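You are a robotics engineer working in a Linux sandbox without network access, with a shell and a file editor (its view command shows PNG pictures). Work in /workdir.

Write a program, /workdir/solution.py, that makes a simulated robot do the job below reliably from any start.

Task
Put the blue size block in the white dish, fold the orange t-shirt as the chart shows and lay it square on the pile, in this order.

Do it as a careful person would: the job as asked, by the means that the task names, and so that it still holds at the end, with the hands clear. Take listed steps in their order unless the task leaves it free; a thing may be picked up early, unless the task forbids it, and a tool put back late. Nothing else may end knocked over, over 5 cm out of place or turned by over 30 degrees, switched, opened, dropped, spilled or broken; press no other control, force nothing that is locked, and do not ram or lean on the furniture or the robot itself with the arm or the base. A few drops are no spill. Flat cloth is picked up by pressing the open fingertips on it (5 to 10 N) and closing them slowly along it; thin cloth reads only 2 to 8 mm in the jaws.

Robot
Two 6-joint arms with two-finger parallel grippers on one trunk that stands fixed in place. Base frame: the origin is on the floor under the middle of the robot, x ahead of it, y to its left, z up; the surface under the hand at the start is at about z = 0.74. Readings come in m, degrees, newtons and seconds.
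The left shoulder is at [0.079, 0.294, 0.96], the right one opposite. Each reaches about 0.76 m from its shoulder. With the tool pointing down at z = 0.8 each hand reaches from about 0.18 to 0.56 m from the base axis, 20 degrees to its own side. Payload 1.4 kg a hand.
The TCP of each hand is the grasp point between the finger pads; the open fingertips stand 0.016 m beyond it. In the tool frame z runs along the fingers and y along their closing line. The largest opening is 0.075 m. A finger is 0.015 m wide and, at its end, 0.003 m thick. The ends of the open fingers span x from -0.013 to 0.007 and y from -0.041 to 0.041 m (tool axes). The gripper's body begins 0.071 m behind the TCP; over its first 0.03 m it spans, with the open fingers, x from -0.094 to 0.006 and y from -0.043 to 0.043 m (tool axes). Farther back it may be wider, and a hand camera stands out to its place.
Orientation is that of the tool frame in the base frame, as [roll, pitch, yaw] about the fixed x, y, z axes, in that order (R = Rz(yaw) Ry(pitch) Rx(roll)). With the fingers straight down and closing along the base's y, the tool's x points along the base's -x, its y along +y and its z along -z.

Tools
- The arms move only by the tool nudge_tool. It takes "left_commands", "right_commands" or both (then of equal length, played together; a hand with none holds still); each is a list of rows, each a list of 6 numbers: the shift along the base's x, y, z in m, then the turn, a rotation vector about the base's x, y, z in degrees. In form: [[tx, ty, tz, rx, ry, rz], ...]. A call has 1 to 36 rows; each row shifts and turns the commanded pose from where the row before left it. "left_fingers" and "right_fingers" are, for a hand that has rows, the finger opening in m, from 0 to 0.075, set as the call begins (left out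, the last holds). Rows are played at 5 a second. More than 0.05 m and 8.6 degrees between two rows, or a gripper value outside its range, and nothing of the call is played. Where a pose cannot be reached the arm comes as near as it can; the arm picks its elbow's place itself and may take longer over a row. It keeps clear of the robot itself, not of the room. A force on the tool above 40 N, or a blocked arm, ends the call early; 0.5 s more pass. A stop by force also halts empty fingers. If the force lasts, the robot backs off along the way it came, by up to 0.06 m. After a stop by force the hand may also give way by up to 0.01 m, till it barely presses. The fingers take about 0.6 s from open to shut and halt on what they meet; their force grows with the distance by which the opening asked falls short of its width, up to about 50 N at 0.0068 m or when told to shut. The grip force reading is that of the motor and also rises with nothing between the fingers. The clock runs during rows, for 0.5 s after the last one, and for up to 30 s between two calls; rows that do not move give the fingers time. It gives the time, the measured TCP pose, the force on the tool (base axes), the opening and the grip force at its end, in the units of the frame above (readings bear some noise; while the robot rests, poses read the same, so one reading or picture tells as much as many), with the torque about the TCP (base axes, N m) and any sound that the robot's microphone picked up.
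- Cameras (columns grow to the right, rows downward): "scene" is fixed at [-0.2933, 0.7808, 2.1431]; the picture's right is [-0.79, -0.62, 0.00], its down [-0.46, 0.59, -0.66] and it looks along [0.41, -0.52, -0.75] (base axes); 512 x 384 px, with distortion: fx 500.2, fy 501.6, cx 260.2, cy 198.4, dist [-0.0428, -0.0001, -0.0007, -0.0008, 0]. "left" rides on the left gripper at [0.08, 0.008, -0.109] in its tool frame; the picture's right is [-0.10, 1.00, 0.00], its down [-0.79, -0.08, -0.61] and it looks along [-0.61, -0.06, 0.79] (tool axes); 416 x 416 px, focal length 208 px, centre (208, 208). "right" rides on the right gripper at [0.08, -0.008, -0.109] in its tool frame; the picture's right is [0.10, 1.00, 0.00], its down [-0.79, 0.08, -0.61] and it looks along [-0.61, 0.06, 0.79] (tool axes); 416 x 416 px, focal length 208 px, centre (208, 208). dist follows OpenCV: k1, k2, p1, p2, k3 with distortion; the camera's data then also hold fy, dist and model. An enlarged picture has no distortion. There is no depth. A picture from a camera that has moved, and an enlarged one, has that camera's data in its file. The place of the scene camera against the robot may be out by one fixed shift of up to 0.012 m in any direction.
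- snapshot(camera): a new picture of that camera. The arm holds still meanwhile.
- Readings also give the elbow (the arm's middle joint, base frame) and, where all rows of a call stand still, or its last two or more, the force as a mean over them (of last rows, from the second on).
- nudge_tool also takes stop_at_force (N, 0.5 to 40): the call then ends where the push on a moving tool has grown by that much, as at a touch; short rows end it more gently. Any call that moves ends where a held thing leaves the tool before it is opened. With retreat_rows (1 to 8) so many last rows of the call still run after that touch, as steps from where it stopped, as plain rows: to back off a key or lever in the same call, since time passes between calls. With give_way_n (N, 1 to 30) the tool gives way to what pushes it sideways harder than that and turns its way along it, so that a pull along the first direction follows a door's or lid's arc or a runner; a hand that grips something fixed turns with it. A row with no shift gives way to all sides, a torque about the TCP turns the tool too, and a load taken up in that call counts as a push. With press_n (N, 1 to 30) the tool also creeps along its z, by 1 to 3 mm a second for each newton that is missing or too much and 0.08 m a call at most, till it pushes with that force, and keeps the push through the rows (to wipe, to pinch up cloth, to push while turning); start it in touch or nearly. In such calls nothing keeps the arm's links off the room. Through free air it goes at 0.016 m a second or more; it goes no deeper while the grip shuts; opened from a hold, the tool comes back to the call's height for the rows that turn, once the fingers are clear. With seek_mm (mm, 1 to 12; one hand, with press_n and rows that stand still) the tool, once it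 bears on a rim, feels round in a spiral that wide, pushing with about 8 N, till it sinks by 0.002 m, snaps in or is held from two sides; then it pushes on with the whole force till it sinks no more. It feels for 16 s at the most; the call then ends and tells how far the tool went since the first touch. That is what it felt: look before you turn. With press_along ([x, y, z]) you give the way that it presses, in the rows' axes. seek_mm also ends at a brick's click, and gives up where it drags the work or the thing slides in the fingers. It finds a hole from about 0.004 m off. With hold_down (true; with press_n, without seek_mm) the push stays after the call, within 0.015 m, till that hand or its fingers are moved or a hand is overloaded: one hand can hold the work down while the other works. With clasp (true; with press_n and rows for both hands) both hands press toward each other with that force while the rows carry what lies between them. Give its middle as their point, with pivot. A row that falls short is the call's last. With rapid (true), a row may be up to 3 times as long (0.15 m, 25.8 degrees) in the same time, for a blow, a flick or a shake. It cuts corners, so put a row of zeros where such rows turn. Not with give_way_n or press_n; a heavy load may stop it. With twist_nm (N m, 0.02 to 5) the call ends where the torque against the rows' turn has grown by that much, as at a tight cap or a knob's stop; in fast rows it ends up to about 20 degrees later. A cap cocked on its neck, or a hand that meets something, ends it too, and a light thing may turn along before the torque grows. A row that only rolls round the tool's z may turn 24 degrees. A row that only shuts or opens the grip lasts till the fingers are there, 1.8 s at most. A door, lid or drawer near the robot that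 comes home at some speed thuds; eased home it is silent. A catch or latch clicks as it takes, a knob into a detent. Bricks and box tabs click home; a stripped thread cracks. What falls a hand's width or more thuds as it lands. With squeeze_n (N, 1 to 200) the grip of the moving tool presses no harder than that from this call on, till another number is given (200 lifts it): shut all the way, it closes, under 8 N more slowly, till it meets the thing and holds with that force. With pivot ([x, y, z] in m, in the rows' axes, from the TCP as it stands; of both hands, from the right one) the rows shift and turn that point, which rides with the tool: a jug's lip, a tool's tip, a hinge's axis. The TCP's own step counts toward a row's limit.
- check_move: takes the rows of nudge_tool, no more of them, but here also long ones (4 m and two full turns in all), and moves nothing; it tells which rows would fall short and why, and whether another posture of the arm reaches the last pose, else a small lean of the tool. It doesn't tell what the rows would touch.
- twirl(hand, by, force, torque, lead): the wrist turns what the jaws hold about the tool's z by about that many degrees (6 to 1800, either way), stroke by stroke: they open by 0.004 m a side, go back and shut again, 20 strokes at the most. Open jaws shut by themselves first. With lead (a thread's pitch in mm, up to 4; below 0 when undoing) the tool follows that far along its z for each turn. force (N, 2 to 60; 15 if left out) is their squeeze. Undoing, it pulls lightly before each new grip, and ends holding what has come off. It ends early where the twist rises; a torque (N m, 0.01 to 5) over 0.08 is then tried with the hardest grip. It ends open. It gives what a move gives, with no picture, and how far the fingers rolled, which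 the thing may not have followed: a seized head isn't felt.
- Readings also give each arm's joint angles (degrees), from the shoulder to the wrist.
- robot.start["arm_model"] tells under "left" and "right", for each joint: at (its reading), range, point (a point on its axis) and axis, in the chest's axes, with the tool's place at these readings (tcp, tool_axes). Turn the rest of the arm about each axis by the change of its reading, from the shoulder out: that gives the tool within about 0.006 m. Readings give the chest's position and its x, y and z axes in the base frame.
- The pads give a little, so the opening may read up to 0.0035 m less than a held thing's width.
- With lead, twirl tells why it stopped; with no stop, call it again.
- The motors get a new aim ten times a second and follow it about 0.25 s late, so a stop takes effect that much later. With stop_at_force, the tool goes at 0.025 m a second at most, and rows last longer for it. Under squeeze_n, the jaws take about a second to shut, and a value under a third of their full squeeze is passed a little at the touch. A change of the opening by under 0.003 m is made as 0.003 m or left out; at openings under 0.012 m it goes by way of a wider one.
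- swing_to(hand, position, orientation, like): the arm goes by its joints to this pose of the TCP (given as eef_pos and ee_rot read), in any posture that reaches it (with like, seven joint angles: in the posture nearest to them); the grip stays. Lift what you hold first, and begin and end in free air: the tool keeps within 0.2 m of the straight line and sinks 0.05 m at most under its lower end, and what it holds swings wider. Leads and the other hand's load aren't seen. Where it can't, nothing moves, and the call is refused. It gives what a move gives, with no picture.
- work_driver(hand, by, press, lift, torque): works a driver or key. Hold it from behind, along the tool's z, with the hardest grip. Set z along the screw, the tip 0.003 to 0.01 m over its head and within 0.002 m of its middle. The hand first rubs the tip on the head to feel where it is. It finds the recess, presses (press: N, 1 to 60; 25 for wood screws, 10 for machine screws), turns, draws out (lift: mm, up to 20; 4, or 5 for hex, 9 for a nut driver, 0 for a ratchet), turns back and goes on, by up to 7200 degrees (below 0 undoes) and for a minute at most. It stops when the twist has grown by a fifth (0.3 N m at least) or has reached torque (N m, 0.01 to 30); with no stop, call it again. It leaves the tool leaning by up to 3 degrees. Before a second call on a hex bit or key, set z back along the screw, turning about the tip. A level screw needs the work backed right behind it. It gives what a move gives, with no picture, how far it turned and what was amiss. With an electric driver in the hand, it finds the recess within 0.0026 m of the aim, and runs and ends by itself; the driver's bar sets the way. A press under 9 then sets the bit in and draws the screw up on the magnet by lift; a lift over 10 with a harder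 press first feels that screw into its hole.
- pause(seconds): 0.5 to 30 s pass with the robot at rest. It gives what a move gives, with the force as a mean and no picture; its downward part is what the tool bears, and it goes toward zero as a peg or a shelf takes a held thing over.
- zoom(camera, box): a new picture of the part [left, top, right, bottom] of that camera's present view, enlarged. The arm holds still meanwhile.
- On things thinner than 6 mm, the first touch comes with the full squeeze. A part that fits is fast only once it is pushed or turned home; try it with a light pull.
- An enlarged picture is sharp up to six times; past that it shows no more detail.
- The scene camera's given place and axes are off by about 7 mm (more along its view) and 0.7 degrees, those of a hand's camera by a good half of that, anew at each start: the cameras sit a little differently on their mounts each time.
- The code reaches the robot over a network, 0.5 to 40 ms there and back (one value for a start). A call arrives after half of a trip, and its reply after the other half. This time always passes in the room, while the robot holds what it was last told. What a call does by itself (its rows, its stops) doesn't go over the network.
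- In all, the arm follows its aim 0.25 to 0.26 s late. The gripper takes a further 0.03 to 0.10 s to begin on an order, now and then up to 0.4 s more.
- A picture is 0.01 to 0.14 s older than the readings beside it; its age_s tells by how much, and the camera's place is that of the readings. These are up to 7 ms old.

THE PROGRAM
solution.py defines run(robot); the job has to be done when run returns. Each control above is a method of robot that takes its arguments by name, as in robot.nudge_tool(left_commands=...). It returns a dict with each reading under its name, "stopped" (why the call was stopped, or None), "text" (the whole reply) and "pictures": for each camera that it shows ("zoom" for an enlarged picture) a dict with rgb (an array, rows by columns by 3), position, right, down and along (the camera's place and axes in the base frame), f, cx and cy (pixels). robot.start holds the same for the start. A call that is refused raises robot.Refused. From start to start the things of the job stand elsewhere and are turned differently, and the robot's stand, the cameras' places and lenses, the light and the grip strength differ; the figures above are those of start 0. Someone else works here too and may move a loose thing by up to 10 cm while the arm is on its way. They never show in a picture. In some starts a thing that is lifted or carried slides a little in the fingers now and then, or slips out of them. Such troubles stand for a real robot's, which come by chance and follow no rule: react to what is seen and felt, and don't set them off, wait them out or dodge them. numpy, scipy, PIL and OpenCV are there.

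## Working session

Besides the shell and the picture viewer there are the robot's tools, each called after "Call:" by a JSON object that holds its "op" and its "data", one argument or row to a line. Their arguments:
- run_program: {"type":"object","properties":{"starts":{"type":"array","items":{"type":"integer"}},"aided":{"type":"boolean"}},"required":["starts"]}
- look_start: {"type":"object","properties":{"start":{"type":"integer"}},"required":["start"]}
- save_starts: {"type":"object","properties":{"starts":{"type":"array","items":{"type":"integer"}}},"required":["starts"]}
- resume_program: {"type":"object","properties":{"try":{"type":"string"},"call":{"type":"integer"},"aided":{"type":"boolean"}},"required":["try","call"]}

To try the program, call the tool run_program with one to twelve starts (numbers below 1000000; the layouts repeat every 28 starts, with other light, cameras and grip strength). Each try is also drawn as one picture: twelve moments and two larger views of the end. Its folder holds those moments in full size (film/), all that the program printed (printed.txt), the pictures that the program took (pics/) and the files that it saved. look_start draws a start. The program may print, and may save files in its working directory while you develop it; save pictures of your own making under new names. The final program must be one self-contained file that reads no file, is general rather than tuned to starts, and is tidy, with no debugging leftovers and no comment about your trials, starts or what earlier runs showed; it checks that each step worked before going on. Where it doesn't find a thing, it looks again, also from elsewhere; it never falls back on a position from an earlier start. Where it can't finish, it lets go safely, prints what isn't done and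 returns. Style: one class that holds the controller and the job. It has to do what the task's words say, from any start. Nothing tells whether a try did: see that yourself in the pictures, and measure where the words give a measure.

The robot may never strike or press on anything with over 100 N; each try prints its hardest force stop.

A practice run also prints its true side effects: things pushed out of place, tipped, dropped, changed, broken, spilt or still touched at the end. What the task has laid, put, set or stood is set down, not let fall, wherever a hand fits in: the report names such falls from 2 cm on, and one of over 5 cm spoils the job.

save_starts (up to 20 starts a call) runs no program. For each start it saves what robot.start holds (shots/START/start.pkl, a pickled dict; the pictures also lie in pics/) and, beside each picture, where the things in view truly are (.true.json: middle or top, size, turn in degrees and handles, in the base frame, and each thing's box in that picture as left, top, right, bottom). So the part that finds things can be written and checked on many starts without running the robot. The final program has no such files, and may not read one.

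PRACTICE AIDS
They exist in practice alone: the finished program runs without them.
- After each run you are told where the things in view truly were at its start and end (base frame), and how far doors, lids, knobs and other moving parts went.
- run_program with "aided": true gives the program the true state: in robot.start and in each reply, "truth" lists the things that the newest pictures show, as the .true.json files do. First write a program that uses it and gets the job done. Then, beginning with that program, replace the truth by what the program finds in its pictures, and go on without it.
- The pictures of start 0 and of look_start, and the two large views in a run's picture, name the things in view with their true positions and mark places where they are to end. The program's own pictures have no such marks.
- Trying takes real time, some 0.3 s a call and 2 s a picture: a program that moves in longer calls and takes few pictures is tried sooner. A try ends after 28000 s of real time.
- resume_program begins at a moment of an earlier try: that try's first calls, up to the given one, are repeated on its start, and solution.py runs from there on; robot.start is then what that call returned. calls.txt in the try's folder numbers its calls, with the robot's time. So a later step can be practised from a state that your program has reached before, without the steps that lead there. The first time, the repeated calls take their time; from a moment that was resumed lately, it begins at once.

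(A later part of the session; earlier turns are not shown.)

View /workdir/v/a.png

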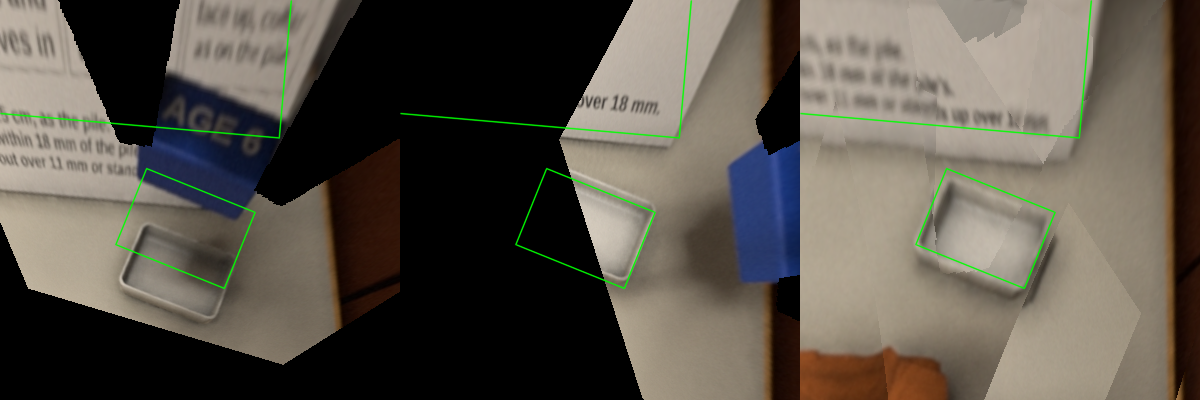

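```bash
cd /workdir && ls && wc -l src/*.py dev/*.py && cat mk.sh lg.sh
```

```text
__pycache__
ba.py
ba2.py
balls.pkl
cam.py
cmodel.py
dev
dev_v1
dry.py
emb.py
fake.py
fitb.py
fitc.py
fitcoll.py
kin.py
lg.sh
lib.py
mk.sh
mont.py
pics
raw.py
runs
shots
solution.py
src
src_v1
start0
t1.py
t2.py
t3.py
top.py
v
zoomtop.py
  253 src/a_geom.py
  108 src/b_see.py
  136 src/b_things.py
  226 src/c_ctrl.py
  350 src/d_job.py
  104 dev/base.py
   30 dev/common.py
   59 dev/dev.py
   23 dev/e1.py
   77 dev/e10.py
   71 dev/e11.py
   28 dev/e12.py
   82 dev/e13.py
   47 dev/e14.py
    3 dev/e15.py
    7 dev/e16.py
   33 dev/e2.py
   25 dev/e3.py
   60 dev/e4.py
   11 dev/e5.py
   16 dev/e6.py
    3 dev/e7.py
   12 dev/e8.py
   17 dev/e9.py
 1781 total
#!/bin/sh
# mk.sh [experiment]
cd /workdir
if [ -n "$1" ]; then cat src/[a-y]*.py dev/dev.py dev/common.py dev/$1.py > solution.py; else cat src/*.py > solution.py; fi
python3 -m py_compile solution.py
#!/bin/sh
# lg.sh run_start regex [hand]
case "$3" in l) F='s/\| r \[[^]]*\] e\[[^]]*\] gap\S*  y\S* l\S* t\S*//';; r) F='s/\| l \[[^]]*\] e\[[^]]*\] gap\S*  y\S* l\S* t\S*//';; *) F='';; esac
echo "== $1"; grep -E "$2" /workdir/runs/$1/log.txt | sed -E "s/ t[0-9.]+ rt[0-9]+//; $F; s/ +/ /g; s/\b0\././g" | cut -c1-${W:-200}
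```

```bash
cd /workdir && cat src/a_geom.py src/c_ctrl.py
```

```text
"""Put the size block in the dish, fold the t-shirt as the chart shows and lay it on the pile."""
import cv2
import numpy as np
from scipy import ndimage
from scipy.optimize import least_squares, minimize
from scipy.spatial.transform import Rotation

HANDS = ("left", "right")
SIDE = {"left": 1, "right": -1}
UP = np.array([0.0, 0.0, 1.0])
TABLE = 0.74                    # height of the table top
TIP = 0.016                     # how far the fingertips stand beyond the TCP
WIDE = 0.075                    # largest opening of the fingers
ROW_SHIFT, ROW_TURN = 0.049, 8.4
ROOM = 0.012                    # kept between an arm and what it must not touch

# ---------------------------------------------------------------- the arms

UPPER_ARM, FOREARM, ELBOW_BEND = 0.264, 0.2522, np.radians(13.76)
SHOULDER_OUT, WRIST, HAND, HAND_OFFSET = 0.02, 0.074, 0.1664, 0.0438
JOINT_RANGE = np.radians([[-148, 173], [-88, 118], [2, 175], [-88, 88], [2, 178], [-118, 118]])
HOME = np.radians([0, 25, 90, 65, 90, 0])       # the posture in which the TCP reads true
# The left arm's bulk as balls: the link (in the order of links()), the centre on it and the radius in mm.
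BALLS = np.array([(0, 0, 30, -5, 16), (0, 0, -30, -5, 16), (0, -32, 25, -42, 20), (0, -32, -25, -42, 20),
                  (0, -12, 25, -80, 22), (0, -12, -25, -80, 22), (0, -76, 38, -76, 24), (0, -76, -38, -76, 24),
                  (0, -44, 0, -125, 32), (0, 30, 4, -128, 12), (0, 58, 5, -124, 12), (0, 85, 7, -120, 18),
                  (1, 0, 0, 7, 38), (1, -68, -9, 9, 27), (2, -61, 0, 59, 35), (2, 0, -6, 18, 46),
                  (3, -2, -7, -22, 47), (3, 4, 0, -67, 30), (3, -14, -3, -118, 28), (3, -12, 0, -170, 30),
                  (3, -26, -46, -208, 34), (4, -3, -10, -4, 53), (4, 2, -5, -48, 46), (4, 0, 0, -121, 40),
                  (4, 0, 0, -180, 41)], float)
RADII = BALLS[:, 4] / 1000
FORE, WRISTS = slice(0, 17), slice(4, 17)       # the balls up to the forearm, with and without the fingers
# Boxes, each as its centre, yaw and half sizes.
TRUNK = [((0.0, 0.0, 0.0), 0, (0.169, 0.435, 0.881)), ((0.0, 0.0, 0.0), 0, (0.08, 0.4, 0.95))]
TABLE_TOP = ((0.5, 0.0, 0.0), 0, (1.0, 1.5, TABLE))
# How readily a tool gives way: in yaw, in the level of its fingertips, in its lean, and in place.
FREELY = np.r_[np.radians([25, 25, 25]), 0.001, 0.001, 0.001]
LEVEL = np.r_[np.radians([15, 4, 25]), 0.001, 0.001, 0.001]
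DOWN = np.diag([-1.0, 1.0, -1.0])
# The open gripper as the left hand's camera sees it; the right one is its mirror image.
GRIPPER_OUTLINE = np.array([(46, 288), (98, 230), (145, 176), (165, 178), (172, 270), (260, 266),
                            (254, 170), (274, 166), (312, 206), (367, 240), (400, 295), (352, 350),
                            (352, 385), (300, 416), (140, 416), (92, 350)])


def unit(v):
    v = np.asarray(v, float)
    return v / (np.linalg.norm(v, axis=-1, keepdims=True) + 1e-12)


def heading(degrees):
    """The level unit vector at this angle from the base's x."""
    return np.array([np.cos(np.radians(degrees)), np.sin(np.radians(degrees))])


def bearing(v):
    return float(np.degrees(np.arctan2(v[1], v[0])))


def wrap(degrees, period=360.0):
    return (degrees + period / 2) % period - period / 2


def at(xy, height):
    """The point this high over the table."""
    return np.array([xy[0], xy[1], TABLE + height])


def turn(vector):
    return Rotation.from_rotvec(vector).as_matrix()


def leaning(toward, degrees):
    """The turn that swings downward fingers out toward a bearing."""
    x, y = heading(toward)
    return turn(np.multiply.outer(np.radians(degrees), [y, -x, 0.0]))


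def pointing(yaw, lean=0.0, toward=None):
    """Fingers down, closing across the bearing yaw, then leaned (toward yaw, unless told)."""
    return leaning(yaw if toward is None else toward, lean) @ turn(np.radians(yaw) * UP) @ DOWN


def shoulder(hand):
    return np.array([0.06, 0.3 * SIDE[hand], 0.96])


def outward(hand, place):
    """The bearing from an arm's shoulder to a place."""
    return bearing(np.asarray(place)[:2] - shoulder(hand)[:2])


def links(hand, q):
    """The origins and axes of tool, outer wrist, inner wrist, forearm and upper arm, for one posture or a stack."""
    side = SIDE[hand]
    q = np.moveaxis(np.asarray(q)[..., None], -2, 0)
    out = np.cos(q[0]) * [1, 0, 0] - side * np.sin(q[0]) * [0, 1, 0]
    across = np.cos(q[0]) * [0, 1, 0] + side * np.sin(q[0]) * [1, 0, 0]

    def link(angle):
        return out * np.sin(angle) + UP * np.cos(angle)

    forearm, pitch = q[1] + q[2] - ELBOW_BEND, q[1] + q[2] + q[3]
    swing, roll = side * (q[4] - np.pi / 2), -side * q[5]
    z = link(pitch) * np.cos(swing) + across * np.sin(swing)
    x0, y0 = link(pitch + np.pi / 2), across * np.cos(swing) - link(pitch) * np.sin(swing)
    x, y = x0 * np.cos(roll) + y0 * np.sin(roll), y0 * np.cos(roll) - x0 * np.sin(roll)
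    elbow = shoulder(hand) + SHOULDER_OUT * out + UPPER_ARM * link(q[1])
    inner = elbow + FOREARM * link(forearm)
    outer = inner + WRIST * link(pitch)
    axes = [(x, y, z), (x0, y0, z)] + [(link(angle + np.pi / 2), across, link(angle)) for angle in (pitch, forearm, q[1])]
    return (np.stack([outer + HAND * z + HAND_OFFSET * x, outer, inner, inner, elbow], axis=-2),
            np.stack([np.stack(three, axis=-1) for three in axes], axis=-3))


def forward_kinematics(hand, q):
    origins, axes = links(hand, q)
    return origins[0], axes[0]


def ball_centres(hand, q):
    origins, axes = links(hand, q)
    link = BALLS[:, 0].astype(int)
    offsets = BALLS[:, 1:4] * [1, SIDE[hand], 1] / 1000
    return origins[..., link, :] + np.einsum("...kij,kj->...ki", axes[..., link, :, :], offsets)


def box_distance(points, centre, yaw, half):
    c, s = heading(yaw)
    beyond = np.abs((points - centre) @ [[c, -s, 0], [s, c, 0], [0, 0, 1]]) - half
    return np.linalg.norm(np.maximum(beyond, 0), axis=-1) + np.minimum(beyond.max(-1), 0)


def inverse_kinematics(hand, place, axes):
    """Joint angles for a stack of tool poses, and how far the wrist is from the bounds of its reach."""
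    side, x, z = SIDE[hand], axes[..., 0], axes[..., 2]
    wrist = place - HAND * z - HAND_OFFSET * x - shoulder(hand)
    azimuth = np.arctan2(wrist[..., 1], wrist[..., 0])
    c, s = np.cos(azimuth), np.sin(azimuth)
    pitch = np.arctan2(z[..., 0] * c + z[..., 1] * s, z[..., 2]) % (2 * np.pi)
    radius = np.hypot(wrist[..., 0], wrist[..., 1])
    out, up = radius - SHOULDER_OUT - WRIST * np.sin(pitch), wrist[..., 2] - WRIST * np.cos(pitch)
    span = np.hypot(out, up)
    elbow = np.arccos(np.clip((span ** 2 - UPPER_ARM ** 2 - FOREARM ** 2) / (2 * UPPER_ARM * FOREARM), -1, 1))
    lift = np.arctan2(out, up) - np.arctan2(FOREARM * np.sin(elbow), UPPER_ARM + FOREARM * np.cos(elbow))
    x0 = np.stack([np.cos(pitch) * c, np.cos(pitch) * s, -np.sin(pitch)], axis=-1)
    roll = np.arctan2(-(x0 * axes[..., 1]).sum(-1), (x0 * x).sum(-1))
    swing = np.arcsin(np.clip(z[..., 1] * c - z[..., 0] * s, -1, 1))
    q = np.stack([-side * azimuth, lift, elbow + ELBOW_BEND, pitch - lift - elbow - ELBOW_BEND,
                  np.pi / 2 + side * swing, -side * roll], axis=-1)
    return q, np.stack([UPPER_ARM + FOREARM - span, span - 0.09, radius - 0.06], axis=-1)


# ---------------------------------------------------------------- the cameras

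def camera_axes(picture):
    return np.array([picture["right"], picture["down"], picture["along"]], float)


def project(picture, points):
    """Where points of the base frame show in a hand camera's picture."""
    seen = (np.asarray(points, float) - picture["position"]) @ camera_axes(picture).T
    depth = np.maximum(seen[..., 2:], 1e-3)
    return picture["f"] * seen[..., :2] / depth + [picture["cx"] - 0.5, picture["cy"] - 0.5]


def sight_lines(picture, pixels):
    """The directions, in the camera's own axes, in which it sees these pixels."""
    flat = (np.asarray(pixels, float) - [picture["cx"] - 0.5, picture["cy"] - 0.5]) / picture["f"]
    return unit(np.concatenate([flat, np.ones_like(flat[..., :1])], axis=-1))


def unproject(picture, pixels, height):
    """The places (x, y), this high over the table, that show at these pixels."""
    rays = sight_lines(picture, pixels) @ camera_axes(picture)
    origin = np.asarray(picture["position"], float)
    return (origin + rays * (TABLE + height - origin[2]) / np.minimum(rays[..., 2:], -1e-3))[..., :2]


def free_view(picture):
    """The part of a hand camera's picture that is hidden neither by its gripper nor by the other arm."""
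    mask = np.ones((416, 416), np.uint8)
    cv2.fillPoly(mask, [GRIPPER_OUTLINE.astype(np.int32)], 0)
    mask = mask[:, ::SIDE[picture["hand"]]].copy()
    for centre, radius in zip(picture.get("other_arm", []), RADII + 0.008):
        depth = (centre - picture["position"]) @ picture["along"]
        if depth > 1.5 * radius:
            spread = picture["f"] * radius * np.linalg.norm(centre - picture["position"]) / depth ** 2
            cv2.circle(mask, project(picture, centre).astype(int).tolist(), int(spread), 0, -1)
    return mask


class Grid:
    """A plan of part of the table: rows run toward the robot, columns toward its right."""

    def __init__(self, x, y, step):
        self.corner, self.step = np.array([x[1], y[1]]), step
        self.shape = (round((x[1] - x[0]) / step), round((y[1] - y[0]) / step))
        self.places = self.corner - step * np.moveaxis(np.indices(self.shape), 0, -1)

    def place(self, pixels):
        return self.corner - self.step * np.asarray(pixels, float)[..., ::-1]

    def pixel(self, places):
        return ((self.corner - np.asarray(places, float)[..., :2]) / self.step)[..., ::-1]

    def warp(self, picture, image, height):
        """An image in the picture's own pixels, as it lies on a level plane this high over the table."""
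        points = np.concatenate([self.places, np.full(self.shape + (1,), TABLE + height)], axis=-1)
        return cv2.remap(image, project(picture, points).astype(np.float32), None, cv2.INTER_LINEAR)

    def fill(self, outline):
        mask = np.zeros(self.shape, np.uint8)
        cv2.fillPoly(mask, [np.round(self.pixel(outline) * 16).astype(np.int32)], 1, shift=4)
        return mask > 0

    def read(self, image, places):
        pixels = self.pixel(places)
        return ndimage.map_coordinates(image, [pixels[..., 1], pixels[..., 0]], order=1, mode="nearest")

    def outline(self, mask):
        contours = cv2.findContours(mask.astype(np.uint8), cv2.RETR_EXTERNAL, cv2.CHAIN_APPROX_NONE)[0]
        return self.place(max(contours, key=cv2.contourArea)[:, 0])


def landmarks(picture):
    """Distinct spots of a picture, described as seen from above: pixels, rough places, descriptors."""
    grid = Grid((0.1, 1.05), (-0.5, 0.8), 0.0016)
    grey = np.log(grid.warp(picture, picture["rgb"], 0.01).astype(np.float32).mean(2) + 12)
    grey = np.clip((grey - cv2.blur(grey, (61, 61))) * 130 + 128, 0, 255).astype(np.uint8)
    free = cv2.erode(grid.warp(picture, free_view(picture), 0.01), np.ones((13, 13), np.uint8))
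    sift = cv2.SIFT_create(1200, contrastThreshold=0.02)
    spots = list({spot.pt: spot for spot in sift.detect(grey, free)}.values())
    if len(spots) < 3:
        return np.zeros((0, 2)), np.zeros((0, 2)), np.zeros((0, 128))
    for spot in spots:
        spot.angle = 0
    spots, looks = sift.compute(grey, spots)
    places = grid.place([spot.pt for spot in spots])
    pixels = project(picture, np.c_[places, np.full(len(places), TABLE + 0.01)])
    return pixels, places, np.sqrt(looks / (looks.sum(1, keepdims=True) + 1e-9))


def pair_landmarks(first, second):
    """The indices of the landmarks that two pictures have in common."""
    if min(len(first[0]), len(second[0])) < 3:
        return np.zeros(0, int), np.zeros(0, int)
    alike = first[2] @ second[2].T
    alike[np.linalg.norm(first[1][:, None] - second[1][None], axis=2) > 0.2] = 0
    best = alike.argmax(1)
    runner_up, winner = np.sqrt(2 - 2 * np.minimum(np.sort(alike, 1)[:, -2:], 1)).T
    sure = (winner < 0.75 * runner_up) & (winner < 0.45) & (alike.argmax(0)[best] == np.arange(len(best)))
    return np.nonzero(sure)[0], best[sure]


PARKED = {"left": (at((0.32, 0.4), 0.27), pointing(0)), "right": (at((0.25, -0.28), 0.245), pointing(30))}


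class Trouble(Exception):
    """A step did not work."""


class ShirtFolder:
    """The controller of both arms, and the job."""

    def __init__(self, robot):
        self.robot = robot
        self.reading = robot.start
        # For each arm: the offsets of its six joints, and the shift and turn of its camera's mount.
        self.errors = {hand: np.zeros(12) for hand in HANDS}
        self.shifts = {hand: np.zeros(3) for hand in HANDS}
        self.opening = {hand: WIDE for hand in HANDS}
        self.obstacles = {"table": TABLE_TOP}
        self.take_up_readings()

    # ------------------------------------------------------------ read poses and true poses

    def read_pose(self, hand):
        angles = self.reading[hand + "_ee_rot"]
        return (np.array(self.reading[hand + "_eef_pos"], float),
                Rotation.from_euler("xyz", angles, degrees=True).as_matrix())

    def joints(self, hand):
        return np.radians(self.reading[hand + "_joint angles"])[[0, 1, 3, 4, 5, 6]]

    def gap(self, hand):
        return self.reading[hand + "_finger_gap"]

    @staticmethod
    def home_shift(hand, errors):
        return forward_kinematics(hand, HOME)[0] - forward_kinematics(hand, HOME + errors[:6])[0]

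    def true_pose(self, hand):
        """Where the middle between the fingertips truly is, and the tool's axes."""
        place, axes = forward_kinematics(hand, self.joints(hand) + self.errors[hand][:6])
        return place + self.shifts[hand] + TIP * axes[:, 2], axes

    def take_up_readings(self):
        self.commanded = {hand: self.read_pose(hand) for hand in HANDS}
        self.aim = {hand: self.true_pose(hand) for hand in HANDS}
        self.give = np.zeros(12)

    def corrected(self, picture, errors=None):
        """The picture, with its camera where the arm's errors truly put it."""
        hand, q, given = picture["hand"], picture["joints"], picture["given"]
        errors = self.errors[hand] if errors is None else errors
        read_place, read_axes = forward_kinematics(hand, q)
        place, axes = forward_kinematics(hand, q + errors[:6])
        mount = read_axes.T @ (np.asarray(given["position"]) - read_place) + errors[6:9]
        right, down, along = (axes @ turn(errors[9:]) @ read_axes.T @ camera_axes(given).T).T
        return dict(picture, position=place + self.home_shift(hand, errors) + axes @ mount,
                    right=right, down=down, along=along)

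    # ------------------------------------------------------------ moving

    def postures(self, aims, ways):
        """For a stack of ways for the tools to give way: their axes, the joint readings and the room that is lacking."""
        tools, joints, balls, room = {}, {}, [], []
        for hand, way in zip(HANDS, np.moveaxis(ways, 1, 0)):
            place, axes = aims[hand]
            yaw, tilt, lean = (turn(way[:, [k]] * axis) for k, axis in enumerate(np.eye(3)[[2, 0, 1]]))
            tools[hand] = axes = yaw @ axes @ tilt @ lean
            q, reach = inverse_kinematics(hand, place + way[:, 3:] - TIP * axes[..., 2] - self.shifts[hand], axes)
            joints[hand] = q - self.errors[hand][:6]
            truly, as_read = ball_centres(hand, np.stack([q, joints[hand]]))
            truly = truly + self.shifts[hand]
            balls.append(np.stack([truly, as_read], axis=1))
            room += [reach, 0.17 * (joints[hand] - JOINT_RANGE[:, 0]), 0.17 * (JOINT_RANGE[:, 1] - joints[hand])]
            room += [box_distance(as_read[:, FORE], *box) - RADII[FORE] for box in TRUNK]
            room += [box_distance(truly[:, WRISTS], *box) - RADII[WRISTS] for box in self.obstacles.values()]
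        left, right = balls
        squares = (left ** 2).sum(-1)[..., None] + (right ** 2).sum(-1)[:, :, None] - 2 * left @ right.swapaxes(2, 3)
        room.append((np.sqrt(squares) - RADII - RADII[:, None]).min(axis=(1, 2)))
        return tools, joints, np.maximum(ROOM - np.concatenate(room, axis=1), 0)

    def give_way(self, aims, ease, start):
        """How the tools best turn aside to reach their places and keep clear; with their axes and joint readings."""
        known = {}

        def costs(give):
            if give.tobytes() not in known:
                probes = give + 1e-4 * np.eye(13, 12, -1)
                known[give.tobytes()] = np.c_[probes, self.postures(aims, probes.reshape(-1, 2, 6) * ease)[2] / 0.003]
            return known[give.tobytes()]

        give = np.zeros(12)
        tools, joints, lacking = self.postures(aims, give.reshape(1, 2, 6))
        if lacking.any():
            give = least_squares(lambda x: costs(x)[0], start, lambda x: (costs(x)[1:] - costs(x)[0]).T / 1e-4,
                                 method="lm", x_scale=np.ones(12), ftol=3e-3, max_nfev=25).x
            tools, joints, _ = self.postures(aims, give.reshape(1, 2, 6) * ease)
        return give, {hand: tools[hand][0] for hand in HANDS}, {hand: joints[hand][0] for hand in HANDS}

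    def level_tools(self, **poses):
        """The axes nearest to those of the poses that the hands can take there with their fingertips as level."""
        tools = self.give_way({**self.aim, **poses}, LEVEL, np.zeros(12))[1]
        return {hand: tools[hand] for hand in poses}

    def commands_for(self, aims):
        self.give, _, joints = self.give_way(aims, FREELY, self.give)
        return {hand: forward_kinematics(hand, joints[hand]) for hand in HANDS}

    @staticmethod
    def between(start, end, share):
        swing = Rotation.from_matrix(end[1] @ start[1].T).as_rotvec()
        return start[0] + share * (end[0] - start[0]), turn(share * swing) @ start[1]

    @staticmethod
    def step(start, end):
        return np.r_[end[0] - start[0], Rotation.from_matrix(end[1] @ start[1].T).as_rotvec(degrees=True)]

    def plan(self, legs):
        """The commanded poses, row by row, for legs of the form ({hand: (place, axes)}, speed)."""
        poses = [dict(self.commanded)]

        def rows_needed(starts, ends, shift):
            steps = np.array([self.step(starts[hand], ends[hand]) for hand in HANDS]).reshape(2, 2, 3)
            return max(1, int(np.ceil((np.linalg.norm(steps, axis=2) / [shift, ROW_TURN]).max() - 1e-6)))

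        def part_way(starts, ends, share):
            return {hand: self.between(starts[hand], ends[hand], share) for hand in HANDS}

        for goals, speed in legs:
            starts = dict(self.aim)
            self.aim.update({hand: (np.array(place, float), axes) for hand, (place, axes) in goals.items()})
            count = rows_needed(starts, self.aim, min(speed / 5, ROW_SHIFT))
            for k in range(1, count + 1):
                last, pose = poses[-1], self.commands_for(part_way(starts, self.aim, k / count))
                parts = rows_needed(last, pose, ROW_SHIFT)
                poses += [part_way(last, pose, j / parts) for j in range(1, parts + 1)]
        return poses

    def move(self, *legs, fingers=None, wait=0, rest=0, **options):
        """Play legs, with still rows before (wait) and after (rest); the fingers move as the call begins.

        Returns why the move was stopped, or None."""
        fingers = fingers or {}
        poses = self.plan(legs or [({}, 0.1)])
        poses = poses[:1] * wait + poses + poses[-1:] * rest
        self.opening.update(fingers)
        for first in range(0, len(poses) - 1, 36):
            part = poses[first:first + 37]
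            call = {hand + "_commands": [np.round(self.step(a[hand], b[hand]), 6).tolist()
                                         for a, b in zip(part, part[1:])] for hand in HANDS}
            if first == 0:
                call.update({hand + "_fingers": float(width) for hand, width in fingers.items()})
            self.reading = self.robot.nudge_tool(**call, **options)
            self.commanded = dict(part[-1])
            if self.reading["stopped"] or "out of reach" in self.reading["text"]:
                self.take_up_readings()
                return self.reading["stopped"] or "out of reach"
        return None

    # ------------------------------------------------------------ looking

    def snap(self, hand):
        given = self.robot.snapshot(camera=hand)["pictures"][hand]
        other = HANDS[hand == "left"]
        other_arm = ball_centres(other, self.joints(other) + self.errors[other][:6]) + self.shifts[other]
        return self.corrected(dict(given, hand=hand, joints=self.joints(hand), given=given, other_arm=other_arm))

    def look(self, **poses):
        """Take the open hands to these poses, and a picture with each."""
        self.move((poses, 0.25), fingers={hand: WIDE for hand in poses if self.opening[hand] != WIDE}, rest=1)
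        return [self.snap(hand) for hand in poses]

    def survey(self, shift=0.0):
        """Pictures of the whole work place, from postures that differ in every joint."""
        stations = [  # x, y, height and yaw of the left hand, then of the right
            ((0.25, 0.20, 0.28, 0), (0.25, -0.20, 0.28, 0)),
            ((0.27, 0.35, 0.36, 0), (0.25, -0.28, 0.36, 15)),
            ((0.42, 0.28, 0.27, -25), (0.42, -0.25, 0.26, 10)),
            ((0.38, 0.38, 0.26, -75), (0.40, -0.15, 0.22, -30)),
            ((0.30, 0.12, 0.28, -60), (0.33, -0.30, 0.24, 60)),
            ((0.36, 0.10, 0.24, 15), (0.25, -0.22, 0.20, 25)),
            ((0.48, 0.30, 0.20, 0), (0.33, -0.08, 0.26, 75)),
            ((0.30, 0.45, 0.28, -10), (0.28, -0.02, 0.30, 35))]
        pictures = []
        for station in stations:
            pictures += self.look(**{hand: (at((x + shift, y), height - TIP), pointing(yaw))
                                     for hand, (x, y, height, yaw) in zip(HANDS, station)})
        return pictures

    def calibrate(self, pictures):
        """Find the arms' errors that make the lines of sight to the same spots meet."""
        marks = [landmarks(picture) for picture in pictures]
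        index, lines = [[], []], [[], []]
        for i in range(len(pictures)):
            for j in range(i):
                for k, (n, chosen) in enumerate(zip((i, j), pair_landmarks(marks[i], marks[j]))):
                    index[k] += [n] * len(chosen)
                    lines[k] += list(sight_lines(pictures[n], marks[n][0][chosen]))
        if len(index[0]) < 60:
            return False
        index, lines = np.array(index), np.array(lines)
        spread = np.tile(np.r_[np.radians([0.6, 0.6, 0.6, 3, 2.5, 2.5]), [0.003] * 3, np.radians([0.3] * 3)], 2)

        def misses(x):
            errors = dict(zip(HANDS, (x * spread).reshape(2, 12)))
            cameras = [self.corrected(picture, errors[picture["hand"]]) for picture in pictures]
            origin = np.array([camera["position"] for camera in cameras])
            a, b = np.einsum("kni,knij->knj", lines, np.array([camera_axes(c) for c in cameras])[index])
            base = origin[index[1]] - origin[index[0]]
            scale = np.sqrt((np.cross(a, base) ** 2).sum(1) + (np.cross(b, base) ** 2).sum(1))
            return pictures[0]["f"] * (np.cross(a, b) * base).sum(1) / scale

        x = np.zeros(24)
        for tolerance in (8, 3, 1):
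            def residuals(x):
                miss = misses(x) / tolerance
                return np.r_[0.5 * np.sign(miss) * np.sqrt(np.log1p(miss ** 2)), x]
            x = least_squares(residuals, x, max_nfev=10).x
        if np.median(np.abs(misses(x))) > 1.5:
            return False
        self.errors = dict(zip(HANDS, (x * spread).reshape(2, 12)))
        self.shifts = {hand: self.home_shift(hand, self.errors[hand]) for hand in HANDS}
        self.aim = {hand: self.true_pose(hand) for hand in HANDS}
        return True
```

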